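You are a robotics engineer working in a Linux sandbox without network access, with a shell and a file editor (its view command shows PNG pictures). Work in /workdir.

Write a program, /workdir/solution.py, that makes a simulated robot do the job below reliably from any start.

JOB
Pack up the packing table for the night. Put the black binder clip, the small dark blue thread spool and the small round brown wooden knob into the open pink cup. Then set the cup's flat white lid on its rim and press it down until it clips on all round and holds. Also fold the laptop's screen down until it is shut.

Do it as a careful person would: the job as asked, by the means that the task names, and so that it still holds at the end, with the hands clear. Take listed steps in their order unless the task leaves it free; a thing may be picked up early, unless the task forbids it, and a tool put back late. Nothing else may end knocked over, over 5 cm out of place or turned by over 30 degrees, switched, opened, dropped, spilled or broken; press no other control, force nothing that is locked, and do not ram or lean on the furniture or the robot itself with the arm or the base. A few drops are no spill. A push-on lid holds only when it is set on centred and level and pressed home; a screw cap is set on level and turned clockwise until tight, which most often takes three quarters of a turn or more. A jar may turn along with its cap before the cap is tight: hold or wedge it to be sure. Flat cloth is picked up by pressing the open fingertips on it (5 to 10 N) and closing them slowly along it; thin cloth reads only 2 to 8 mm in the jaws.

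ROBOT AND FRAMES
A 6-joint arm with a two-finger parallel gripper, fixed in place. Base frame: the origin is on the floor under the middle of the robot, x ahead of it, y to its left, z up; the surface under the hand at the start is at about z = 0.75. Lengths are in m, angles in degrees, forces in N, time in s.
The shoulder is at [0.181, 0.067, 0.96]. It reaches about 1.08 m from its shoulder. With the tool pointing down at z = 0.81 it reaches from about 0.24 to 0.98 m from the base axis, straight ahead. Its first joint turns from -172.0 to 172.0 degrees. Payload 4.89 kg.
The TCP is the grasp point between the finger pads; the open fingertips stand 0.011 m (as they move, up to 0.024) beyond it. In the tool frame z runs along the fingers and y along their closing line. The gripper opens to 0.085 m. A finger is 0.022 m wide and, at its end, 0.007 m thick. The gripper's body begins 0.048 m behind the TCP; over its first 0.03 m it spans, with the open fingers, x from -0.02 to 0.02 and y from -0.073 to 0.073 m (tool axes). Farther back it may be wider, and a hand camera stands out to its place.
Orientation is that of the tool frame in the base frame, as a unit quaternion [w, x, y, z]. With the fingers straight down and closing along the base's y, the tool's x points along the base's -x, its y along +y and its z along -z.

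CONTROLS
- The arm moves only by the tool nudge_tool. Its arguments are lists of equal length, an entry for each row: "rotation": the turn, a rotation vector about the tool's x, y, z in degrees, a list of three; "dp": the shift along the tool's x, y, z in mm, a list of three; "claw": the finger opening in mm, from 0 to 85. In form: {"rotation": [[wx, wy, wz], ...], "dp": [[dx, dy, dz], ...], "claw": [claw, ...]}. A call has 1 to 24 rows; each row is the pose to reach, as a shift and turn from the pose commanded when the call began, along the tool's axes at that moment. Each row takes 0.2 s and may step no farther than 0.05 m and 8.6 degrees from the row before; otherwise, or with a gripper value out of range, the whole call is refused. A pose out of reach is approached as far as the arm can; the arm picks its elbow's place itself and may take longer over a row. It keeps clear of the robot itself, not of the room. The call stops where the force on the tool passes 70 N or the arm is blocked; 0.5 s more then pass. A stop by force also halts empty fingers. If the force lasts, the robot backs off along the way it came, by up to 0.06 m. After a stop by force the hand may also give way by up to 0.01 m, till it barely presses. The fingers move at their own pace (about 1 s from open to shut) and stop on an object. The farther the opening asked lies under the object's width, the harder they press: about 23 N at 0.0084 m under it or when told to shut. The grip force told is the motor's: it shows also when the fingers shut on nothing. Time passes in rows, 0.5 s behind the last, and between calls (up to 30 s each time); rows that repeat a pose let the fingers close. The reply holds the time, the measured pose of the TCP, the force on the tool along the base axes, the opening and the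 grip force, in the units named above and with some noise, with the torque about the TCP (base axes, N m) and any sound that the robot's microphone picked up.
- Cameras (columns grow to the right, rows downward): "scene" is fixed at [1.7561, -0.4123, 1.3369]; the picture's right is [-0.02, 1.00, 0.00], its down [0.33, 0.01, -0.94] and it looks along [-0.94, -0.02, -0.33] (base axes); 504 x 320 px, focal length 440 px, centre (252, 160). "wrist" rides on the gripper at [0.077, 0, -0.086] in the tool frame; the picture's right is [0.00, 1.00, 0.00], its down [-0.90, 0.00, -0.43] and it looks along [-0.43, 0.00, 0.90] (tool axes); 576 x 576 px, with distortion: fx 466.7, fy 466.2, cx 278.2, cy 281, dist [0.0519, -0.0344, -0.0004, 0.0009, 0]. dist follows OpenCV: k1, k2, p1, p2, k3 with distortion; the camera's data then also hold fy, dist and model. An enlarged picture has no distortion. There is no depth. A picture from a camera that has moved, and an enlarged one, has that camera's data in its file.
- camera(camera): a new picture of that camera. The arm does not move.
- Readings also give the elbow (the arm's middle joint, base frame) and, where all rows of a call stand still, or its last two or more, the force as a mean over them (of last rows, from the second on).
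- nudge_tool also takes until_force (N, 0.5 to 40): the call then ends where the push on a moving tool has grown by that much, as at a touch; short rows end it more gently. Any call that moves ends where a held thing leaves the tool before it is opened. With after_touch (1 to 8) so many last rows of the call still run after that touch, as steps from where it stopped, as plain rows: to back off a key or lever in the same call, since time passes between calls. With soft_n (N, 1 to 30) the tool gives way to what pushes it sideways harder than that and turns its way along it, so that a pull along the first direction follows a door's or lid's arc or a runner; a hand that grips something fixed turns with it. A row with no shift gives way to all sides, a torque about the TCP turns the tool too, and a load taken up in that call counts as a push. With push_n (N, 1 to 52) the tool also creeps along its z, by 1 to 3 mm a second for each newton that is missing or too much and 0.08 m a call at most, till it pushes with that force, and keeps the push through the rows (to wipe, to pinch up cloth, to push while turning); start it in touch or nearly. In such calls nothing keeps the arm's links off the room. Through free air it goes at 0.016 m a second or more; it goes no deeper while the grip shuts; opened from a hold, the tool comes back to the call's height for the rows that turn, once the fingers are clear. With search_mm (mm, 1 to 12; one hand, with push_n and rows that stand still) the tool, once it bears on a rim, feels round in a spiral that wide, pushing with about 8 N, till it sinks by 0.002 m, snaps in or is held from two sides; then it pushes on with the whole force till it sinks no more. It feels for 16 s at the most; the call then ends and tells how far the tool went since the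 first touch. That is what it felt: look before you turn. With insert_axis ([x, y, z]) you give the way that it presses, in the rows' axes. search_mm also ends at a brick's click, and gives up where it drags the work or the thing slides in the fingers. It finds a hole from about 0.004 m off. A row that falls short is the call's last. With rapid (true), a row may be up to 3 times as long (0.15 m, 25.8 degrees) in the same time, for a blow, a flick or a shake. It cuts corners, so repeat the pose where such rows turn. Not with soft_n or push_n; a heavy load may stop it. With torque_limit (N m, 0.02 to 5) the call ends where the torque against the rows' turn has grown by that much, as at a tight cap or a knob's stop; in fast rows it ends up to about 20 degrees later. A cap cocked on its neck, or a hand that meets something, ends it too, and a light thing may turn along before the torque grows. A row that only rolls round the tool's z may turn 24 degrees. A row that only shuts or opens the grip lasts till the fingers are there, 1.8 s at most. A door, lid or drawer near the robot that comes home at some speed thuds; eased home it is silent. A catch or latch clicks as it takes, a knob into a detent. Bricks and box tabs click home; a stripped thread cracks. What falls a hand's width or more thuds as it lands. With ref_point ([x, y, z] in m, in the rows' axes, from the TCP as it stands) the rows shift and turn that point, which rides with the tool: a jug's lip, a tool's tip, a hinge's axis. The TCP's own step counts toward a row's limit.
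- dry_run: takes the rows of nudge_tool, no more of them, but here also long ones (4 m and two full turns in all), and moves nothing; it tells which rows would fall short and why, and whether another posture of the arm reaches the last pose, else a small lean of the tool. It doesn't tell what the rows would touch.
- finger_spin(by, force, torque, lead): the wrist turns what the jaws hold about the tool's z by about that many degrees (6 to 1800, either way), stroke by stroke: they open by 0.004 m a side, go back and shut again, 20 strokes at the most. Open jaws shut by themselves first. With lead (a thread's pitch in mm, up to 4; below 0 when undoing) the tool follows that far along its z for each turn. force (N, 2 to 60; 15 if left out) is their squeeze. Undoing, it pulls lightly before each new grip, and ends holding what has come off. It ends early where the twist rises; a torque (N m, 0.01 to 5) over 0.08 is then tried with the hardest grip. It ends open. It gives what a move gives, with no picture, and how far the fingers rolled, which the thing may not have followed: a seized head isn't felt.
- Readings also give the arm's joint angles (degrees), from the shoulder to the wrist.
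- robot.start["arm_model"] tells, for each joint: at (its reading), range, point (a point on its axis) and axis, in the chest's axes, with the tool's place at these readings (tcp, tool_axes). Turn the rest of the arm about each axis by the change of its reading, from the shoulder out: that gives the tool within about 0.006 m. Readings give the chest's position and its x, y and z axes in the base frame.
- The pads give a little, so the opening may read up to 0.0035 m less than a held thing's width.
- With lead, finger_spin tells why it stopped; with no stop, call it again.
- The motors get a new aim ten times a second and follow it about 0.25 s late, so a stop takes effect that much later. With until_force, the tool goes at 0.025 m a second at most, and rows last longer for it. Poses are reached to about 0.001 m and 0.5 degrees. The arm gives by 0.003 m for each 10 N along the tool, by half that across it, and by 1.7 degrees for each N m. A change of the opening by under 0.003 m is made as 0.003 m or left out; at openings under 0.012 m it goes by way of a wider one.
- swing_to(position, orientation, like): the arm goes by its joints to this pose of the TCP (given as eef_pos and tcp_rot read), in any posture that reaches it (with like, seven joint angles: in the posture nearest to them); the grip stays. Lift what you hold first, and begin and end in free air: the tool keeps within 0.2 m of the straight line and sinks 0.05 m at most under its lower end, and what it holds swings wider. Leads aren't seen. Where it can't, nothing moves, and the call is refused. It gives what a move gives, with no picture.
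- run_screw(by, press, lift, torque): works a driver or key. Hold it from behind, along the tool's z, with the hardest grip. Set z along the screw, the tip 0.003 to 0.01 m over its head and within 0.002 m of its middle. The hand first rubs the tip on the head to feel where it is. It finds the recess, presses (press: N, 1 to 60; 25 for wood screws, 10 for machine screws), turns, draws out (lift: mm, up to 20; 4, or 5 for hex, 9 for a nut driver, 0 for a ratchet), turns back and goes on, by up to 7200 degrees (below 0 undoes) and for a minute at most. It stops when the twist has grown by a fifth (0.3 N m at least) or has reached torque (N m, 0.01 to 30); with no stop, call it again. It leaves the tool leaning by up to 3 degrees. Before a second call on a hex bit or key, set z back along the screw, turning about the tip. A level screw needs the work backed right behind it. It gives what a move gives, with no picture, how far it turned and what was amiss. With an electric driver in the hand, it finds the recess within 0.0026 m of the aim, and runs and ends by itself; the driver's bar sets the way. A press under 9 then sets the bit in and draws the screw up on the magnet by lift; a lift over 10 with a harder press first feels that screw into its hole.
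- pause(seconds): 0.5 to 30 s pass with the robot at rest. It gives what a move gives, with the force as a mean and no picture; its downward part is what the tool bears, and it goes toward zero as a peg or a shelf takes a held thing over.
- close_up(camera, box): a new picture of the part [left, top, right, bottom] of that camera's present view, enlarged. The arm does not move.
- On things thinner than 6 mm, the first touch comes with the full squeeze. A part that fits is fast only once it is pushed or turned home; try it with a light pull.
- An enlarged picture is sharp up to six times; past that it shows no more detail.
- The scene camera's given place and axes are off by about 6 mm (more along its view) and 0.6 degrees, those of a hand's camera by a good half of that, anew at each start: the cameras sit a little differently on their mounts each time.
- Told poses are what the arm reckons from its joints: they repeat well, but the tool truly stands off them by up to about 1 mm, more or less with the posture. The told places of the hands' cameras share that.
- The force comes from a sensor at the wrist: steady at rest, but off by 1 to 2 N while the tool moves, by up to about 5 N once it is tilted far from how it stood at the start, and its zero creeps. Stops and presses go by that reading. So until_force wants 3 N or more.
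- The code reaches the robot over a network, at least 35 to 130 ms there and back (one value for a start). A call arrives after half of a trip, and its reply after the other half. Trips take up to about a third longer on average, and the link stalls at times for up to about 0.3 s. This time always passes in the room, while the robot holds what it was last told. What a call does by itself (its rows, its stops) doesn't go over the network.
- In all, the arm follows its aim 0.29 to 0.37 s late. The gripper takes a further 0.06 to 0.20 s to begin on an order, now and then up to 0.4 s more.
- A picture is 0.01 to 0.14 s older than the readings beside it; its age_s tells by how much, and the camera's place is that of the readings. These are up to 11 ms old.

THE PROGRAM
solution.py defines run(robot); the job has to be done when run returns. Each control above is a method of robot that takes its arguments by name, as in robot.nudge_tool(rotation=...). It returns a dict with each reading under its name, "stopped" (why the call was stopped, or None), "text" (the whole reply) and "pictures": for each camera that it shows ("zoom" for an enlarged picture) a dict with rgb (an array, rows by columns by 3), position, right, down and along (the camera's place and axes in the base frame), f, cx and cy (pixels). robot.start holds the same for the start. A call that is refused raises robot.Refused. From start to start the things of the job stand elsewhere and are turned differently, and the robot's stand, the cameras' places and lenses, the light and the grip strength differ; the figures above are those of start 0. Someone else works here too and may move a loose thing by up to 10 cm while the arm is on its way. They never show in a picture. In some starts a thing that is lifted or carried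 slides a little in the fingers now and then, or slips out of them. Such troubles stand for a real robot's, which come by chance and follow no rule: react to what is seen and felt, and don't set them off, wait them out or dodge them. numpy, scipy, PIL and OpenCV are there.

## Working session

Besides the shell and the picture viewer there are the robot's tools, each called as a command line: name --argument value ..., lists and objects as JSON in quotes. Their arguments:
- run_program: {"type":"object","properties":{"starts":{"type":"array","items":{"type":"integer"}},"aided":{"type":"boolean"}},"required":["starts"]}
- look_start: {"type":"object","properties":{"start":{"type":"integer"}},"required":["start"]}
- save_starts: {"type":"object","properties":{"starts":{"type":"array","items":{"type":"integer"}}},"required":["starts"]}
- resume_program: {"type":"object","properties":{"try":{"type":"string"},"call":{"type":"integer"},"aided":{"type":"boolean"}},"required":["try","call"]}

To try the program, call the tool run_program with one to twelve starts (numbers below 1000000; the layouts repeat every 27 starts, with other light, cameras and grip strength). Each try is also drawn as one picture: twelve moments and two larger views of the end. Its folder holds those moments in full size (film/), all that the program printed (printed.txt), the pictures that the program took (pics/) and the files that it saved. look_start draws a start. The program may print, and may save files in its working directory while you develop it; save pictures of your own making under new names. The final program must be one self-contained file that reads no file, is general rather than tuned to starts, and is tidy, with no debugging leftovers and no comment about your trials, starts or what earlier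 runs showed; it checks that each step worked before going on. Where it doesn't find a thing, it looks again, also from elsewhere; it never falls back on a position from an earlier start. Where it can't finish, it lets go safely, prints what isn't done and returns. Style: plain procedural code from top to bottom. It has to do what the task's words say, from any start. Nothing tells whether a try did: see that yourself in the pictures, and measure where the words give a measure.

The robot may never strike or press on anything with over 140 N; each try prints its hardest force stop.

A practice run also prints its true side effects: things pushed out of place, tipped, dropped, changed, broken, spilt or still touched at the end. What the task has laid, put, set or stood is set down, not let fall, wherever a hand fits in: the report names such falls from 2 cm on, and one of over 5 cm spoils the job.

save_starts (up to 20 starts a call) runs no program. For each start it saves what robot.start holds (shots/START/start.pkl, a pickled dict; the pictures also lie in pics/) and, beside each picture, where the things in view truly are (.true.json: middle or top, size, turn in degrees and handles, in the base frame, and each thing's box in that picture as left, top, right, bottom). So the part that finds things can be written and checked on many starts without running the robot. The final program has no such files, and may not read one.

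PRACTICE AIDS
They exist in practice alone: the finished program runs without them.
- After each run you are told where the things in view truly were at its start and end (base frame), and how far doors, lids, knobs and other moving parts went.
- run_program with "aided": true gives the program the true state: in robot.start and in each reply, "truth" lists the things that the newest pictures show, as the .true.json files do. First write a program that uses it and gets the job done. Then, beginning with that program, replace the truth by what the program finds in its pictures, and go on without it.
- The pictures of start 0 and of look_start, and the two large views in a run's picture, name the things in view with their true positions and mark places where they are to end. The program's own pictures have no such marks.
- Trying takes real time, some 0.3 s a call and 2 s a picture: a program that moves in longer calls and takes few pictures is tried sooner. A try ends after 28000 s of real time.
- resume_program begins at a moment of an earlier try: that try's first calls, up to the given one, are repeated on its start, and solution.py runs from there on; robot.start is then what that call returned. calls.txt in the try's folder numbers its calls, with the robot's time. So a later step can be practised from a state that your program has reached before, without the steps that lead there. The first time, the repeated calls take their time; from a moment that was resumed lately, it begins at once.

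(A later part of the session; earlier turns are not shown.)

View /workdir/m.png

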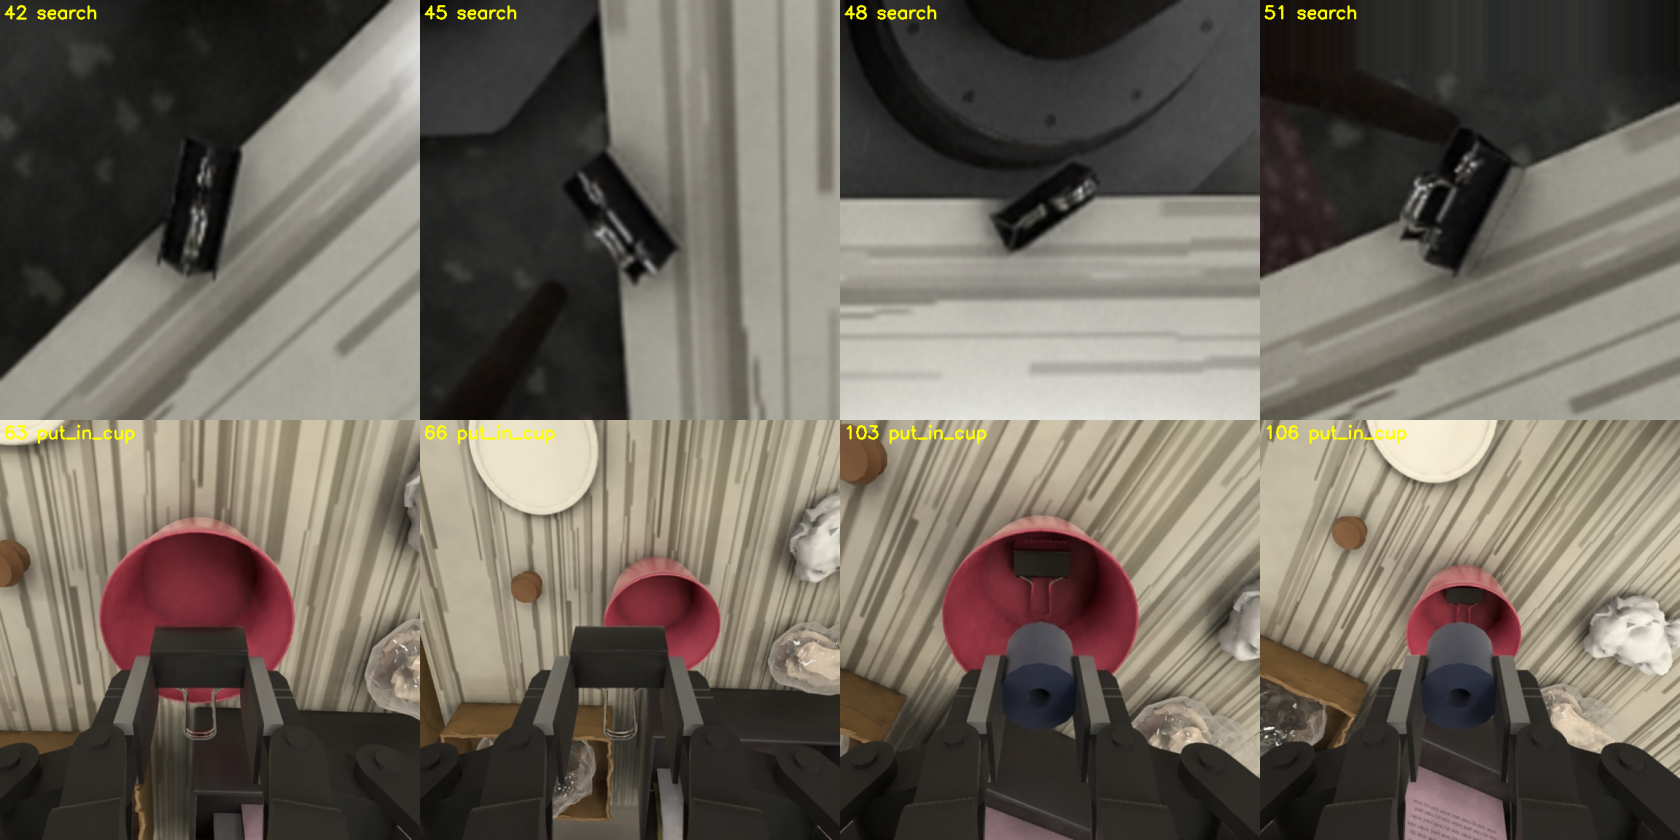

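```bash
cd /workdir && wc -l src/*.py && cat src/a_head.py src/b_cam.py
```

```text
   73 src/a_head.py
  122 src/b_cam.py
  251 src/c_find.py
  248 src/d_move.py
  146 src/e_items.py
    8 src/z_run.py
  848 total
"""Pack the table: clip, spool and knob into the cup, lid on, laptop shut."""
from itertools import product

import cv2
import numpy as np
from scipy.optimize import differential_evolution, least_squares
from scipy.spatial.transform import Rotation

# Sizes of the things, in metres.
TABLE_Z = 0.75
CUP_R, RIM_Z = 0.045, 0.819
LID_R, LID_H = 0.049, 0.0094
LAPTOP_W, LAPTOP_D, DECK_Z, HINGE_Z = 0.32, 0.22, 0.764, 0.767
RADIUS = {'clip': 0.018, 'spool': 0.0135, 'knob': 0.014, 'cup': CUP_R, 'lid': LID_R}
HEIGHT = {'clip': 0.017, 'spool': 0.030, 'knob': 0.024, 'cup': RIM_Z - TABLE_Z, 'lid': LID_H}
CLIP_PROFILE = ((-0.010, 0.0), (-0.008, 0.016), (0.005, 0.0125), (0.010, 0.002))
UP = np.array([0.0, 0.0, 1.0])

# Where the arm's first two joints meet.
SHOULDER = np.array([0.06, 0.0, 0.96])

# Poses to look over the table from: x, y, z, yaw, lean.
STATIONS = ((0.42, 0.0, 1.2, 0, -12), (0.36, -0.33, 1.2, 0, -8), (0.62, -0.42, 1.2, 0, -20),
            (0.38, -0.66, 1.2, -15, -8), (0.38, -0.66, 1.2, -80, 0),
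            (0.40, -0.64, 1.06, -130, -10), (0.40, -0.64, 1.06, -60, -10), (0.40, -0.64, 1.06, 20, -10))
MORE_STATIONS = ((0.45, 0.15, 1.12, -90, 0), (0.45, -0.15, 1.12, 70, 0), (0.36, -0.1, 1.08, -20, 0),
                 (0.36, -0.42, 1.02, 0, 15), (0.34, -0.8, 1.1, -45, 0), (0.52, -0.7, 1.12, -70, 0))
MAP_LOW, MAP_HIGH, MAP_CELL = (0.1, -1.2), (1.0, 0.45), 0.005

# The least score of a sighting that is believed.
SURE = {'clip': 0.76, 'spool': 0.5, 'knob': 0.68, 'cup': 0.55, 'lid': 0.55}

# For the small things: the jaws' opening, the distance to look from, the fingertips' height
# over the table, and the offset in the cup towards the clip's handles.
OPENING, HOVER = 0.058, 0.11
GRIP_HEIGHT = {'clip': 0.006, 'spool': 0.014, 'knob': 0.010}
CUP_SIDE = {'clip': -0.008, 'spool': 0.011, 'knob': -0.011}

# The robot, its latest readings and what is known of the table.
S = {}


def heading(yaw):
    return np.array([np.cos(np.radians(yaw)), np.sin(np.radians(yaw)), 0.0])


def bearing(vector):
    return np.degrees(np.arctan2(vector[1], vector[0]))


def at_height(point, z):
    return np.array([point[0], point[1], z])


def apart(a, b):
    return np.hypot(a[0] - b[0], a[1] - b[1])


def circle(count):
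    angles = 2 * np.pi * np.arange(count) / count
    return np.column_stack([np.cos(angles), np.sin(angles), np.zeros(count)])


def tip_length(width):
    """How far the fingertips stand beyond the TCP at this opening."""
    return np.sqrt(0.0575 ** 2 - (0.037 - (0.0853 - width) / 2) ** 2) - 0.033


def tool_axes(yaw, lean=0.0, roll=0.0):
    """Fingers down and leaning towards the heading yaw; the camera is on the opposite side."""
    return Rotation.from_euler('ZYX', [yaw, -lean, roll], degrees=True).as_matrix() @ np.diag([-1.0, 1.0, -1.0])


# ---------------------------------------------------------------- pictures

def tones(rgb):
    """Log brightness, red over green and green over blue, against the table's white."""
    logs = np.log(cv2.GaussianBlur(rgb.astype(np.float32), (0, 0), 0.8) + 6)
    bright = logs.mean(axis=2)
    sound = rgb.max(axis=2) < 245
    white = np.median(logs[sound & (bright >= np.percentile(bright[sound], 65))], axis=0)
    cast = S.setdefault('cast', white - white.mean())
    logs = logs - cast - white.mean()
    return logs.mean(axis=2), logs[..., 0] - logs[..., 1], logs[..., 1] - logs[..., 2]


def mounted(view, mount):
    """The view with the camera's corrections applied: turn and shift on its mount, tilt to the table."""
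    axes = view['told_axes']
    tilt = Rotation.from_rotvec([mount[6], mount[7], 0]).as_matrix()
    return dict(view, axes=tilt @ axes @ Rotation.from_rotvec(mount[:3]).as_matrix(),
                eye=view['told_eye'] + axes @ mount[3:6])


def make_view(picture, tcp, tool, width):
    axes = np.column_stack([picture['right'], picture['down'], picture['along']])
    view = {'told_axes': Rotation.from_matrix(axes).as_matrix(),
            'told_eye': tcp + tool @ S['camera_place'],
            'lens': np.array([[picture['f'], 0, picture['cx']],
                              [0, picture['fy'], picture['cy']], [0, 0, 1]]),
            'dist': np.array(picture['dist'], float)}
    view['bright'], view['red'], view['yellow'] = tones(picture['rgb'])
    view = mounted(view, S['mount'])
    view['open'] = np.ones(view['bright'].shape, np.uint8)
    half, tip = width / 2, tip_length(width) + 0.005
    for side in (-1, 1):
        finger = [(sign * x, side * y, z) for sign in (-1, 1) for x, y, z in (
            (0.014, half - 0.003, tip), (0.014, half + 0.018, tip), (0.02, 0.078, -0.03),
            (0.014, half - 0.003, -0.025), (0.02, 0.0, -0.06), (0.02, 0.078, -0.06))]
        outline = cv2.convexHull(project(view, tcp + finger @ tool.T).astype(np.int32))
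        cv2.fillConvexPoly(view['open'], outline, 0)
    return view


def project(view, points):
    local = (np.asarray(points, float) - view['eye']) @ view['axes']
    x, y = np.moveaxis(np.clip(local[..., :2] / np.maximum(local[..., 2:], 1e-3), -1.2, 1.2), -1, 0)
    k1, k2, p1, p2, k3 = view['dist']
    r2 = x * x + y * y
    gain = 1 + r2 * (k1 + r2 * (k2 + r2 * k3))
    bent = np.stack([x * gain + 2 * p1 * x * y + p2 * (r2 + 2 * x * x),
                     y * gain + 2 * p2 * x * y + p1 * (r2 + 2 * y * y)], axis=-1)
    return bent * np.diag(view['lens'])[:2] + view['lens'][:2, 2]


def on_plane(view, pixels, z):
    flat = cv2.undistortPoints(np.asarray(pixels, float).reshape(-1, 1, 2), view['lens'], view['dist'])
    rays = np.column_stack([flat[:, 0], np.ones(len(flat))]) @ view['axes'].T
    return view['eye'] + rays * (z - view['eye'][2]) / np.minimum(rays[:, 2:], -0.05)


def sample(image, pixels):
    """The image's values at an array of pixels; 0 outside it."""
    grid = np.asarray(pixels, np.float32).reshape(len(pixels), -1, 2)
    return cv2.remap(image, grid, None, cv2.INTER_LINEAR).reshape(np.shape(pixels)[:-1])


def plan_grid(low, high, cell, z):
    x, y = np.meshgrid(np.arange(low[0], high[0], cell), np.arange(low[1], high[1], cell), indexing='ij')
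    return np.dstack([x, y, np.full_like(x, z)])


def table_like(view):
    return (view['bright'] > -1.15) & (np.abs(view['red']) < 0.12) & (np.abs(view['yellow']) < 0.16)


def grain_matches(views):
    """Pixels at which pairs of views show the same spot of the table's grain."""
    middle = np.median([on_plane(view, view['lens'][:2, 2], TABLE_Z)[0] for view in views], axis=0)
    grid = plan_grid(middle - 0.3, middle + 0.3, 0.001, TABLE_Z)
    grains, masks, pairs = [], [], []
    for view in views:
        pixels = project(view, grid)
        plan = sample(view['bright'], pixels)
        grains.append(cv2.GaussianBlur(plan, (0, 0), 0.8) - cv2.GaussianBlur(plan, (0, 0), 4))
        mask = cv2.erode(sample(view['open'] & table_like(view), pixels), np.ones((25, 25), np.uint8))
        masks.append(np.pad(mask[27:-27, 27:-27], 27))
    for i in range(len(views)):
        for j in range(i):
            corners = cv2.goodFeaturesToTrack(grains[i], 80, 0.002, 12, mask=masks[i] & masks[j], blockSize=9)
            first, second = [], []
            for col, row in [] if corners is None else corners[:, 0].astype(int):
                fit = cv2.matchTemplate(grains[j][row - 26:row + 27, col - 26:col + 27],
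                                        grains[i][row - 12:row + 13, col - 12:col + 13], cv2.TM_CCOEFF_NORMED)
                a, b = np.unravel_index(fit.argmax(), fit.shape)
                if fit[a, b] < 0.85 or min(a, b) < 1 or max(a, b) > 27:
                    continue
                peak = fit[a - 1:a + 2, b - 1:b + 2]
                slope = np.array([peak[2, 1] - peak[0, 1], peak[1, 2] - peak[1, 0]]) / 2
                cross = (peak[2, 2] + peak[0, 0] - peak[2, 0] - peak[0, 2]) / 4
                curve = np.array([[peak[:, 1] @ [1, -2, 1], cross], [cross, peak[1] @ [1, -2, 1]]])
                if np.linalg.eigvalsh(curve).max() < -0.006:
                    shift = np.array([a, b]) - 14 - np.linalg.solve(curve, slope)
                    first.append(grid[row, col])
                    second.append(grid[row, col] + 0.001 * at_height(shift, 0))
            if first:
                pairs.append((i, j, project(views[i], first), project(views[j], second)))
    return pairs


def calibrate(views):
    """Find how the camera truly sits: the grain has to lie alike in all views."""
    pairs = grain_matches(views)

    def misfit(mount):
        seen = [mounted(view, mount) for view in views]
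        gaps = [1000 * (on_plane(seen[i], a, TABLE_Z) - on_plane(seen[j], b, TABLE_Z))[:, :2].ravel()
                for i, j, a, b in pairs]
        return np.concatenate(gaps + [mount[:6] / 0.02, mount[6:] / 0.002])

    for scale in (2.0, 0.4):
        S['mount'] = least_squares(misfit, S['mount'], loss='cauchy', f_scale=scale, x_scale=0.003).x
    return np.sum(np.abs(misfit(S['mount'])) < 0.5) > 200
```

```bash
cd /workdir && cat src/c_find.py
```

```text
# ------------------------------------------------------- finding the things

def colour_mask(view, name):
    bright, red, yellow = view['bright'], view['red'], view['yellow']
    if name == 'cup':
        mask = (red > 0.5) & (yellow < -0.1)
    elif name == 'knob':
        mask = (red > 0.15) & (red < 0.38) & (yellow > 0.08) & (yellow < 1.3 * red) & (bright > -1.5)
    elif name == 'spool':
        mask = (yellow < -0.2) & (red < 0.05) & (bright < -0.4)
    else:
        small = cv2.resize(np.clip(128 + 60 * bright, 0, 255).astype(np.uint8), None, fx=0.25, fy=0.25)
        around = (cv2.resize(cv2.medianBlur(small, 45), bright.shape[::-1]) - 128.0) / 60
        mask = (bright < np.minimum(around, 0.1) - 0.42) & (np.abs(red) < 0.1) & (np.abs(yellow) < 0.17)
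    return mask & (view['open'] > 0)


def blobs(view, name):
    """Patches of the thing's colour and size, as points at the height of its top."""
    top = TABLE_Z + (0.011 if name == 'clip' else HEIGHT[name])
    per_mm = 0.001 * view['lens'][0, 0] / (view['eye'][2] - top)
    brush = cv2.getStructuringElement(cv2.MORPH_ELLIPSE, (2 * int(2 * per_mm + 0.5) + 1,) * 2)
    mask = colour_mask(view, name).astype(np.uint8)
    masks = [mask]
    if name == 'clip':
        # Glare on the clip's top leaves only a dark border.
        masks.append(cv2.morphologyEx(mask, cv2.MORPH_CLOSE, brush, iterations=4))
    found = []
    for outline in [outline for mask in masks for outline in cv2.findContours(
            cv2.morphologyEx(mask, cv2.MORPH_OPEN, brush), cv2.RETR_EXTERNAL, cv2.CHAIN_APPROX_NONE)[0]]:
        points = on_plane(view, outline, top)
        short, long = np.sort(cv2.minAreaRect(points[:, :2].astype(np.float32))[1]) / (2 * RADIUS[name])
        new = all(apart(points.mean(axis=0), other.mean(axis=0)) > 0.004 for other in found)
        if new and short > (0.3 if name == 'clip' else 0.55) and 0.65 < long < 2.1:
            found.append(points)
    return found


def far_side_centre(view, points, radius):
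    """The middle of a round top, from the side that faces away from the camera."""
    middle = points.mean(axis=0)
    away = heading(bearing(middle - view['eye']))
    return middle + away * (np.max((points - middle) @ away) - radius)


def table_share(view, centre):
    """How much of a ring round this place shows evenly lit table."""
    pixels = project(view, at_height(centre, TABLE_Z) + 0.036 * circle(36))
    pixels = pixels[sample(view['open'], pixels) > 0]
    if len(pixels) < 18:
        return 0.0
    bright = sample(view['bright'], pixels)
    table = (sample(table_like(view).astype(np.uint8), pixels) > 0) | (bright > 0)
    return np.mean(table & (bright > np.percentile(bright, 75) - 0.65))


def edge_fit(views, shape, guess, sway, reaches, channel='bright', sign=1):
    """Fit a model's outline to the edges in the views.

    shape(view, values) gives points of the outline and, for each, a point just outside it.
    The channel falls outward (sign 1), rises (-1) or does either (0).
    Returns the values and the share of the outline that fits.
    """
    values, share = np.array(guess, float), 0.0
    for reach in reaches:
        steps = np.arange(-reach - 1, reach + 1.1, 0.5)
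        marks, total = [], 0
        for view in views:
            points, outside = shape(view, values)
            pixels = project(view, points)
            normals = project(view, outside) - pixels
            along = np.roll(pixels, -1, axis=0) - np.roll(pixels, 1, axis=0)
            across = np.column_stack([along[:, 1], -along[:, 0]])
            normals = across * np.sign(np.sum(across * normals, axis=1, keepdims=True))
            normals /= np.linalg.norm(normals, axis=1, keepdims=True) + 1e-9
            lines = pixels[:, None] + steps[None, :, None] * normals[:, None]
            profile = sample(view[channel], lines)
            fall = profile[:, :-4] - profile[:, 4:]
            fall = sign * fall if sign else np.abs(fall)
            best = np.clip(fall.argmax(axis=1), 1, fall.shape[1] - 2)
            before, peak, after = (fall[np.arange(len(best)), best + k] for k in (-1, 0, 1))
            offset = steps[best + 2] + 0.25 * np.clip((after - before) / (2 * peak - before - after + 1e-9), -2, 2)
            seen = sample(view['open'], lines).min(axis=1) > 0
            good = seen & (peak > 0.025) & (peak >= np.maximum(before, after))
            marks.append((view, good, (pixels + offset[:, None] * normals)[good], normals[good]))
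            total += seen.sum()

        def misfit(trial):
            gaps = [np.sum((project(view, shape(view, trial)[0][good]) - edges) * normals, axis=1)
                    for view, good, edges, normals in marks]
            return np.concatenate(gaps + [(trial - guess) / sway])

        values = least_squares(misfit, values, loss='cauchy', f_scale=max(0.5, reach / 6), x_scale=sway).x
        share = np.sum(np.abs(misfit(values)[:-len(values)]) < 1.0) / max(total, 60)
    return values, share


def rim_shape(view, centre):
    """The cup's rim: its outer edge against the table, its inner edge where the wall shows."""
    ring = circle(120)
    wall_shows = (ring - 0.12 * UP) @ (view['eye'] - centre) > CUP_R
    points = centre + ring * np.where(wall_shows, CUP_R - 0.00145, CUP_R - 0.0003)[:, None]
    return points, points + 0.002 * ring


def disc_shape(view, centre):
    points = centre + (LID_R - 0.0009) * circle(120)
    return points, points + 0.002 * circle(120)


def ring_search(view, channel, radius, grid, cell, most):
    """For each place on a plan grid, how well a disc that is high in the channel fits there."""
    pixels = project(view, grid)
    plan = np.where(sample(view['open'], pixels) > 0, sample(view[channel], pixels), np.nan)
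    margin = int(radius / cell) + 5
    padded = np.pad(plan, margin, constant_values=np.nan)
    score = np.zeros(plan.shape)
    for way in circle(48)[:, :2]:
        inner, outer = (np.round(margin + way * (radius + d) / cell).astype(int) for d in (-0.0035, 0.003))
        fall = (padded[inner[0]:, inner[1]:][:plan.shape[0], :plan.shape[1]]
                - padded[outer[0]:, outer[1]:][:plan.shape[0], :plan.shape[1]])
        score += np.nan_to_num(np.clip(fall / most, -1, 1)) / 48
    return score


def cup_in(view):
    for points in sorted(blobs(view, 'cup'), key=len, reverse=True):
        middle = points.mean(axis=0)
        grid = plan_grid(middle - 0.09, middle + 0.09, 0.002, RIM_Z)
        guess = grid.reshape(-1, 3)[ring_search(view, 'red', CUP_R, grid, 0.002, 0.4).argmax()]
        centre, share = edge_fit([view], rim_shape, guess, np.array([0.02, 0.02, 1e-5]), (6, 3, 2), 'red')
        if share > 0.55:
            return [(share, centre)]
    return []


def lid_in(view, z=TABLE_Z + LID_H - 0.0017):
    middle = on_plane(view, view['lens'][:2, 2], z)[0]
    size = min(0.9 * (view['eye'][2] - z) + 0.03, 0.45)
    grid = plan_grid(middle - size, middle + size, 0.002, z)
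    score = ring_search(view, 'bright', LID_R, grid, 0.002, 0.15)
    if score.max() < 0.55:
        return []
    guess = grid.reshape(-1, 3)[score.argmax()]
    centre, share = edge_fit([view], disc_shape, guess, np.array([0.02, 0.02, 1e-5]), (5, 2))
    inside = project(view, np.vstack([centre + r * circle(16) for r in (0.015, 0.035)]))
    inside = sample(view['bright'], inside)[sample(view['open'], inside) > 0]
    white = len(inside) > 12 and np.median(inside) > -0.3 and inside.std() < 0.12
    return [(score.max(), centre)] if white and share > 0.45 else []


def clip_fit(view, middle):
    """Score, middle of the body and heading of the handles for a clip near this place."""
    body = np.array([(x, y, z) for y in (-0.016, 0.016) for x, z in CLIP_PROFILE])
    wire = np.array([(x, y, 0.003) for x in np.linspace(0.017, 0.036, 8) for y in (-0.006, 0.006)])
    shifts = plan_grid((-0.007, -0.007), (0.0071, 0.0071), 0.001, 0).reshape(-1, 3)
    base = at_height(middle, TABLE_Z)
    moves = (project(view, base + shifts) - project(view, base))[:, None]
    per_mm = 0.001 * view['lens'][0, 0] / np.linalg.norm(view['eye'] - base)
    best = (-1.0, base, 0.0)
    for yaw in range(0, 360, 4):
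        turn = Rotation.from_euler('z', yaw, degrees=True)
        corners = cv2.convexHull(project(view, base + turn.apply(body)).astype(np.float32))[:, 0]
        sides = np.roll(corners, -1, axis=0) - corners
        lengths = np.linalg.norm(sides, axis=1)
        ends = np.cumsum(lengths)
        stops = np.linspace(0, ends[-1], 48, endpoint=False)
        side = np.searchsorted(ends, stops, side='right')
        along = sides[side] / lengths[side, None]
        outline = corners[side] + along * (stops - ends[side] + lengths[side])[:, None] + moves
        out = 1.6 * per_mm * np.column_stack([along[:, 1], -along[:, 0]])
        contrast = sample(view['bright'], outline + out) - sample(view['bright'], outline - out)
        left, on, right = (sample(view['bright'], project(view, base + turn.apply(wire + (0, d, 0))) + moves)
                           for d in (-0.0018, 0, 0.0018))
        ridge = np.maximum(np.minimum(on - left, on - right), np.minimum(left - on, right - on))
        score = np.clip(contrast / 0.5, -1, 1).mean(axis=1) + 0.4 * np.clip(ridge / 0.12, 0, 1).mean(axis=1)
        if score.max() > best[0]:
            best = (score.max(), base + shifts[score.argmax()], yaw)
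    return best


def spot(view, name):
    """The places where this view shows the named thing, best first, as (score, place[, heading])."""
    if name == 'cup':
        return cup_in(view)
    if name == 'lid':
        return lid_in(view)
    found = []
    for points in blobs(view, name):
        middle = points.mean(axis=0)
        if table_share(view, middle) < 0.45 or middle[0] < S['front_edge'] + 0.006:
            continue
        inside = project(view, np.vstack([middle + r * circle(12) for r in (0.004, 0.008, 0.012)]))
        red, yellow = sample(view['red'], inside), sample(view['yellow'], inside)
        if name == 'clip' and np.mean(yellow < -0.17) < 0.1:
            found.append(clip_fit(view, middle))
        elif name == 'spool' or name == 'knob' and np.median(red) > max(0.17, np.median(yellow) - 0.035):
            short, long = np.sort(cv2.minAreaRect(points[:, :2].astype(np.float32))[1])
            found.append((1 - abs(short / (2 * RADIUS[name]) - 1) - 0.15 * (long / short - 1),
                          far_side_centre(view, points, RADIUS[name] - (0.003 if name == 'knob' else 0.001))))
    return sorted(found, key=lambda sighting: -sighting[0])


def screen_way(yaw, angle):
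    """From the hinge towards the top edge of the screen."""
    return heading(yaw) * np.cos(np.radians(angle)) + UP * np.sin(np.radians(angle))


def laptop_panels(laptop):
    """The corners of the keyboard and of the display; a laptop is (hinge x, hinge y, yaw, angle)."""
    side, face = heading(laptop[2] + 90), screen_way(laptop[2], laptop[3] - 90)
    return [root + np.array([a * way + b * side for a, b in ((near, -half), (far, -half), (far, half), (near, half))])
            for root, way, near, far, half in (
                (at_height(laptop, DECK_Z), heading(laptop[2]), 0.019, 0.1275, 0.144),
                (at_height(laptop, HINGE_Z) + 0.003 * face, screen_way(*laptop[2:]), 0.016, 0.2068, 0.1495))]


def laptop_shape(view, laptop):
    points, outside = [], []
    for corners in laptop_panels(laptop):
        for start, end in zip(corners, np.roll(corners, -1, axis=0)):
            points.append(np.linspace(start, end, 26)[1:-1])
            outside.append(points[-1] + 0.02 * ((start + end) / 2 - corners.mean(axis=0)))
    return np.vstack(points), np.vstack(outside)


def laptop_in(view):
    """The open laptop that this view shows from above its keys, or None."""
    bright = cv2.GaussianBlur(view['bright'], (0, 0), 2.5)
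    grey = (np.abs(view['red']) < 0.15) & (np.abs(view['yellow']) < 0.25)
    worths = [(np.where(grey & shade, 1, -1) * view['open'])[::4, ::4]
              for shade in ((bright < -0.58) & (bright > -1.6), bright < -1.4)]
    middle = on_plane(view, view['lens'][:2, 2], DECK_Z)[0]

    def mismatch(laptop):
        total = 0
        for worth, pixels in zip(worths, project(view, laptop_panels(laptop))):
            mask = cv2.fillConvexPoly(np.zeros(worth.shape, np.uint8), np.int32(pixels * 4), 1, shift=4)
            total -= worth[mask > 0].sum()
        return total

    bounds = [(middle[0] - 0.25, middle[0] + 0.25), (middle[1] - 0.25, middle[1] + 0.25), (-90, 90), (85, 140)]
    for seed in range(3):
        rough = differential_evolution(mismatch, bounds, strategy='rand1bin', popsize=12, tol=0.002,
                                       maxiter=150, seed=seed, polish=False).x
        laptop, share = edge_fit([view], laptop_shape, rough, np.array([0.02, 0.02, 5, 10]), (6, 3, 2), sign=-1)
        if share > 0.5:
            return laptop
    return None
```

```bash
cd /workdir && cat src/d_move.py src/e_items.py src/z_run.py
```

```text
# ------------------------------------------------------------------ moving

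def note(reply):
    w, x, y, z = reply['tcp_rot']
    S.update(tcp=np.array(reply['eef_pos'], float), tool=Rotation.from_quat([x, y, z, w]).as_matrix(),
             width=reply['width'], force=np.array(reply['force'], float), text=reply.get('text', ''))
    return reply.get('stopped')


def between(start, start_tool, goal, goal_tool, step, turn):
    """Poses along a straight line; the wrist turns the way that keeps it within its range."""
    angles = Rotation.from_matrix([tool @ np.diag([-1.0, 1.0, -1.0]) for tool in (start_tool, goal_tool)])
    first, last = angles.as_euler('ZYX', degrees=True) * [1, -1, 1]
    first[0], last[0] = (first[0] + 225) % 360 - 225, (last[0] + 225) % 360 - 225
    count = int(np.ceil(max(np.linalg.norm(goal - start) / step, np.abs(last - first).sum() / turn, 1)))
    return [(start + (goal - start) * k / count, tool_axes(*(first + (last - first) * k / count)))
            for k in range(1, count + 1)]


def send(poses, **options):
    tcp, tool = S['tcp'], S['tool']
    return note(S['robot'].nudge_tool(
        rotation=[Rotation.from_matrix(tool.T @ axes).as_rotvec(degrees=True).tolist() for _, axes in poses],
        dp=[(1000 * tool.T @ (point - tcp)).tolist() for point, _ in poses],
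        claw=[S['claw']] * len(poses), **options))


def move(goal, tool=None, step=0.04, **options):
    """Go in a straight line. Returns why the arm stopped early, or None."""
    tool = S['tool'] if tool is None else tool
    for _ in range(8):
        poses = between(S['tcp'], S['tool'], np.asarray(goal, float), tool, step, 200 * max(step, 0.015))
        stopped = send(poses[:24], **options)
        if stopped or len(poses) <= 24:
            break
    return stopped


def settle(goal, tool):
    """Go the last bit to a pose, as exactly as the arm can."""
    for _ in range(3):
        if move(goal, tool, 0.01) or np.linalg.norm(S['tcp'] - goal) < 0.0003:
            break


def jaws(opening):
    S['claw'] = 1000.0 * opening
    send([(S['tcp'], S['tool'])])


def wrist_joints(tcp, tool):
    """The three joints behind the hand, and how far the arm is stretched (1 is its limit)."""
    outer = tcp - 0.242 * tool[:, 2]
    distance = apart(outer, SHOULDER)
    if distance < 0.2:
        return np.array([outer] * 3), 2.0
    side = heading(bearing(outer - SHOULDER) - np.degrees(np.arcsin(0.134 / distance)) + 90)
    forward = np.cross(tool[:, 2], side)
    middle = outer - 0.1 * forward / np.linalg.norm(forward)
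    inner = middle - 0.134 * side
    return np.array([outer, middle, inner]), np.linalg.norm(inner - SHOULDER) / 0.805


def hand_shape(width):
    """Balls (x, y, z, radius) in the tool's frame that outline the hand."""
    tip, half = tip_length(width), width / 2
    edge = [(half, tip), (half + 0.007, tip), (half + 0.0135, tip - 0.006), (half + 0.0135, tip - 0.036),
            (half + 0.031, tip - 0.043), (0.07, -0.075), (0.07, -0.095)]
    outline = np.vstack([np.linspace(a, b, 3)[:-1] for a, b in zip(edge, edge[1:])])
    balls = [(x, side * y, z, 0) for x in (-0.011, 0.011) for side in (-1, 1) for y, z in outline]
    balls += [(0, y, -0.068, 0.02) for y in (-0.04, 0, 0.04)]
    balls += [(0, 0, z, 0.043) for z in (-0.11, -0.14, -0.17, -0.2)]
    balls += [(x, 0, -0.102, 0.026) for x in (-0.035, 0.05, 0.08)]
    return np.array(balls)


def gaps(points, ignore=()):
    """How far each point is from the laptop, the known things and the other things on the table."""
    cells = np.clip((points[:, :2] - MAP_LOW) / MAP_CELL, 0, np.array(S['room'].shape) - 1).astype(int)
    room = S['room'][cells[:, 0], cells[:, 1]]
    gap = np.maximum(room, points[:, 2] - TABLE_Z - np.clip(0.085 - 2 * room, 0.085, 0.25))
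    for name, place in S['at'].items():
        if name not in ignore:
            beside = np.linalg.norm(points[:, :2] - place[:2], axis=1) - RADIUS[name]
            gap = np.minimum(gap, np.maximum(beside, points[:, 2] - TABLE_Z - HEIGHT[name]))
    if S['laptop'] is not None:
        yaw = S['laptop'][2]
        for angle in (0, S['laptop'][3]):
            axes = np.column_stack([heading(yaw + 90), screen_way(yaw, angle), screen_way(yaw, angle + 90)])
            local = (points - at_height(S['laptop'], HINGE_Z)) @ axes - [0, LAPTOP_D / 2, 0]
            gap = np.minimum(gap, np.max(np.abs(local) - [LAPTOP_W / 2, LAPTOP_D / 2, 0.005], axis=1))
    return gap


def trouble(poses, shape, margin, ignore=()):
    """Summed over the poses: by how much the hand lacks its margin of room. Out of reach counts as 1."""
    total = 0.0
    for tcp, tool in poses:
        joints, stretch = wrist_joints(tcp, tool)
        points = np.vstack([tcp + shape[:, :3] @ tool.T, joints])
        gap = np.min(gaps(points, ignore) - np.append(shape[:, 3], [0.065] * 3))
        total += max(margin - gap, 0) + 4 * max(0.004 - gap, 0) + (stretch > 1)
    return total


def travel(goal, tool, load=(), ignore=()):
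    """Go round or over what stands in the way; a load, given as balls, is carried low and slowly."""
    start, start_tool = S['tcp'], S['tool']
    shape = np.vstack([hand_shape(max(S['width'], S['claw'] / 1000)), *load])
    routes = [[(goal, tool)]]
    for lane, z in product((1.0, 0.48, 0.44, 0.4, 0.36, 0.32, 0.28), (0.0, 0.84, 0.88, 0.94, 1.04)):
        out, back = (np.array([min(end[0], lane), end[1], max(end[2], z)]) for end in (start, goal))
        routes.append([(out, start_tool), (back, tool), (goal, tool)])

    def cost(route):
        corners = [(start, start_tool)] + route
        legs = [(a, b) for a, b in zip(corners, corners[1:]) if b is route[0] or b[0] is not a[0]]
        poses = [pose for a, b in legs for pose in between(*a, *b, 0.03, 20)]
        height = np.mean([tcp[2] for tcp, _ in poses])
        return (sum(np.linalg.norm(b[0] - a[0]) for a, b in legs) + (4 * height if load else 0)
                + 30 * trouble(poses, shape, 0.025, ignore))

    for point, axes in min(routes, key=cost):
        if np.linalg.norm(point - S['tcp']) > 0.003 or not np.allclose(axes, S['tool'], atol=0.01):
            stopped = move(point, axes, 0.025 if load else 0.04)
            if stopped:
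                return stopped
    return None


# ----------------------------------------------------------------- looking

def look():
    """A picture from the hand's camera, once the arm stands still."""
    send([(S['tcp'], S['tool'])])
    return make_view(S['robot'].camera(camera='wrist')['pictures']['wrist'], S['tcp'], S['tool'], S['width'])


def look_from(x, y, z, yaw, lean):
    if S['width'] < 0.08:
        S['claw'] = 85.0
    travel(np.array([x, y, z]), tool_axes(yaw, lean))
    return look()


def remember(name, sighting):
    S['at'][name] = at_height(sighting[1], TABLE_Z)
    if name == 'clip':
        S['clip_yaw'] = sighting[2]


def believe(name, sightings):
    """Note the place that the sightings agree on best. Returns whether there is one."""
    sure = [sighting for sighting in sightings if sighting[0] > SURE[name]]
    if sure:
        remember(name, max(sure, key=lambda one: 4 * one[0] + sum(
            other[0] for other in sure if apart(one[1], other[1]) < 0.012)))
    return bool(sure)


def follow(view, name):
    """Whether the view shows the thing near its last place; if so, its new place is noted."""
    for sighting in spot(view, name):
        shift = apart(sighting[1], S['at'][name])
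        if sighting[0] > SURE[name] - (0.2 if shift < 0.012 else 0) and shift < 0.16:
            remember(name, sighting)
            return True
    return False


def front_edge(views):
    """The x at which the table begins."""
    grid = plan_grid(MAP_LOW, MAP_HIGH, MAP_CELL, TABLE_Z)
    light = np.any([sample(view['open'] & (view['bright'] > -0.45), project(view, grid)) for view in views], axis=0)
    return grid[np.argmax(light.mean(axis=1) > 0.5), 0, 0]


def map_table(views):
    """For each spot of the table: how far it is from anything that is no part of the job."""
    grid = plan_grid(MAP_LOW, MAP_HIGH, MAP_CELL, TABLE_Z)
    clear = grid[..., 0] < S['front_edge'] + 0.015
    for view in views:
        cup = cv2.dilate(colour_mask(view, 'cup').astype(np.uint8), np.ones((9, 9), np.uint8))
        clear |= sample(view['open'] & (table_like(view) | (view['bright'] > 0) | cup), project(view, grid)) > 0
    for name, place in S['at'].items():
        clear |= np.linalg.norm(grid - place, axis=2) < RADIUS[name] + 0.018
    if S['laptop'] is not None:
        local = grid - at_height(S['laptop'], TABLE_Z)
        clear |= ((np.abs(local @ heading(S['laptop'][2]) - 0.04) < LAPTOP_D - 0.02)
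                  & (np.abs(local @ heading(S['laptop'][2] + 90)) < LAPTOP_W / 2 + 0.025))
    clear = cv2.medianBlur(clear.astype(np.uint8), 5)
    outside, inside = (cv2.distanceTransform(mask, cv2.DIST_L2, 5) for mask in (clear, 1 - clear))
    S['room'] = MAP_CELL * (outside - inside - 0.5)


def survey():
    """Look over the whole table, calibrate the camera and find the things."""
    views = [look_from(*station) for station in STATIONS]
    if not calibrate(views[3:]):
        print('The camera could not be calibrated on the table.')
    views = [mounted(view, S['mount']) for view in views]
    S['front_edge'] = front_edge(views)
    for name in RADIUS:
        believe(name, [sighting for view in views for sighting in spot(view, name)])
    S['laptop'] = laptop_in(views[2])
    map_table(views)


def search(name):
    """Look for a thing that is not where it was: first above that place, then all over the table."""
    stations = list(STATIONS[:5] + MORE_STATIONS)
    last = S['at'].pop(name, None)
    if last is not None:
        yaw = bearing(last - SHOULDER)
        stations.sort(key=lambda station: apart(station, last))
        stations = [(*(last - 0.06 * heading(yaw))[:2], 1.06, yaw + turn, 0) for turn in (0, -50)] + stations
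    sightings = []
    for station in stations:
        sightings += spot(look_from(*station), name)
        if any(sighting[0] > SURE[name] + 0.1 for sighting in sightings):
            break
    return believe(name, sightings)


def close_look(name, plan):
    """Bring the hand to the pose that plan() gives and see the thing from there, following it if it has moved.

    Returns the view, or None if the thing is not to be found.
    """
    for _ in range(6):
        if name not in S['at'] and not search(name):
            return None
        before = S['at'][name]
        travel(*plan())
        view = look()
        shifted = 0.0
        for other in list(S['at']):
            old = S['at'][other]
            if follow(view, other):
                shifted = max(shifted, apart(old, S['at'][other]))
        if S['at'][name] is before:
            if not search(name):
                return None
        elif shifted < 0.012:
            return view
    return None


# ------------------------------------------------- small things into the cup

def grasp_point(name, tool):
    """Where the TCP goes for the pads to take the upper part of the thing."""
    place = S['at'][name] + (0.002 * heading(S['clip_yaw']) if name == 'clip' else 0)
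    slant = 0.011 * abs(tool[2, 0]) + 0.037 * abs(tool[2, 1])
    pads = max(GRIP_HEIGHT[name], 0.003 + slant) + 0.006 * abs(tool[2, 2])
    return at_height(place, TABLE_Z + pads) - (tip_length(0.03) - 0.006) * tool[:, 2]


def plan_grasp(name):
    """The pose above the thing from which the fingers can come down on it with most room."""
    outward = bearing(S['at'][name] - SHOULDER)
    yaws = np.arange(-165, 76, 15) if name != 'clip' else S['clip_yaw'] + np.arange(-540, 181, 180)
    shape = hand_shape(OPENING)

    def cost(option):
        yaw, lean, roll = option
        tool = tool_axes(*option)
        poses = [(grasp_point(name, tool) - back * tool[:, 2], tool) for back in (0, 0.03, 0.07, HOVER)]
        return (1000 * trouble(poses, shape, 0.018, [name])
                + 0.3 * abs(lean) + abs(roll) + 0.04 * abs(yaw - outward))

    tool = tool_axes(*min(product([yaw for yaw in yaws if -165 <= yaw <= 75],
                                  (0, 10, 20, 30, 40, -10, -20), (0, -15, 15)), key=cost))
    return grasp_point(name, tool) - HOVER * tool[:, 2], tool


def holding():
    return 0.008 < S['width'] < OPENING - 0.003


def pick(name):
    """Take the thing and lift it a little. Returns whether it is in the hand."""
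    tool = S['tool']
    if name == 'clip':
        twist = (S['clip_yaw'] - bearing(np.cross(tool[:, 1], UP)) + 90) % 180 - 90
        tool = Rotation.from_euler('z', twist, degrees=True).as_matrix() @ tool
        S['handles_ahead'] = -np.sign(heading(S['clip_yaw']) @ tool[:, 0])
    point = grasp_point(name, tool)
    S['claw'] = 1000 * OPENING
    move(point - 0.07 * tool[:, 2], tool, 0.02)
    if move(point, tool, 0.005, until_force=4):
        move(S['tcp'] - 0.003 * tool[:, 2])
    if np.linalg.norm(S['tcp'] - point) < 0.016:
        jaws(0)
        if holding():
            move(point - 0.05 * tool[:, 2], tool, 0.015)
    if holding() and S['claw'] == 0:
        return True
    jaws(OPENING)
    move(point - HOVER * tool[:, 2], tool, 0.02)
    return False


def release_point(tool, offset):
    """Where the TCP goes for the fingers to reach as deep into the cup as they fit, offset ahead of its axis."""
    lean = np.arcsin(abs(tool[2, 0]))
    depth = 0.039 * np.cos(lean) - 0.011 * np.sin(lean)
    offset = max(offset, depth * np.tan(lean) - 0.014)
    tips = at_height(S['at']['cup'], RIM_Z - depth) + offset * heading(bearing(-tool[:, 0]))
    return tips - tip_length(0.03) * tool[:, 2]


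def plan_release():
    """The most upright tool that reaches into the cup."""
    outward = bearing(S['at']['cup'] - SHOULDER)

    def cost(option):
        tool = tool_axes(outward + option[0], option[1])
        poses = [(release_point(tool, 0.012) + rise * UP, tool) for rise in (0, 0.07, 0.14)]
        return 1000 * trouble(poses, hand_shape(0.04), 0.015, ['cup']) + option[1] + 0.05 * abs(option[0])

    turn, lean = min(product(range(-60, 61, 15), range(0, 41, 2)), key=cost)
    return tool_axes(outward + turn, lean)


def above_cup(rise):
    tool = plan_release()
    return release_point(tool, 0) + rise * UP, tool


def put_in_cup(name):
    """Carry what the hand holds to the cup and let go of it deep inside. Returns whether that was done."""
    load = [(x, 0, 0.026, 0.016) for x in ([0, -0.03 * S['handles_ahead']] if name == 'clip' else [0])]
    for rise in (0.075, 0.075, 0.075, 0.075):
        before = S['at']['cup']
        travel(*above_cup(rise), load=load)
        if not holding():
            return False
        seen = follow(look(), 'cup')
        for higher in () if seen else (0.1, 0.2):
            travel(at_height(before - 0.6 * higher * heading(bearing(before)), 0.87 + higher), S['tool'], load=load)
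            if follow(look(), 'cup'):
                break
        if seen and apart(before, S['at']['cup']) < 0.01:
            break
    else:
        return False
    tool = S['tool']
    point = release_point(tool, CUP_SIDE[name] * S['handles_ahead'])
    move(point + 0.062 * UP, tool, 0.01)
    if holding() and move(point, tool, 0.005, until_force=3) and holding():
        move(S['tcp'] + 0.001 * UP)
    inside = holding() and S['tcp'][2] < point[2] + 0.03
    if inside:
        jaws(S['width'] + 0.008)
    move(point + 0.075 * UP, tool, 0.015)
    return inside


def put_down(place):
    """Set what the hand holds back on the table."""
    travel(*place, load=[(0, 0, 0.026, 0.016)])
    move(S['tcp'] + 0.06 * S['tool'][:, 2], None, 0.005, until_force=3)
    jaws(OPENING)
    move(*place, 0.02)


def pack(name):
    """Put the thing into the cup and see that it lies there."""
    for _ in range(6):
        if 'cup' not in S['at'] and not search('cup'):
            return False
        S['claw'] = 85.0
        if close_look(name, lambda: plan_grasp(name)) is None:
            return False
        if not pick(name):
            continue
        place = S['tcp'], S['tool']
        del S['at'][name]
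        if put_in_cup(name):
            S['claw'] = 85.0
            view = close_look('cup', lambda: above_cup(0.14))
            return True
        elif holding():
            put_down(place)
            S['at'][name] = at_height(place[0], TABLE_Z)
            search('cup')
        else:
            S['at'][name] = at_height(S['tcp'], TABLE_Z)
            move(S['tcp'] - 0.05 * S['tool'][:, 2])
            search(name)
    return False


def run(robot):
    S.clear()
    S.update(robot=robot, claw=85.0, mount=np.zeros(8), at={}, laptop=None, room=np.ones((1, 1)), handles_ahead=1)
    note(robot.start)
    S['camera_place'] = S['tool'].T @ (np.array(robot.start['pictures']['wrist']['position']) - S['tcp'])
    survey()
    for name in ('clip', 'spool', 'knob'):
        print(name, pack(name))
```

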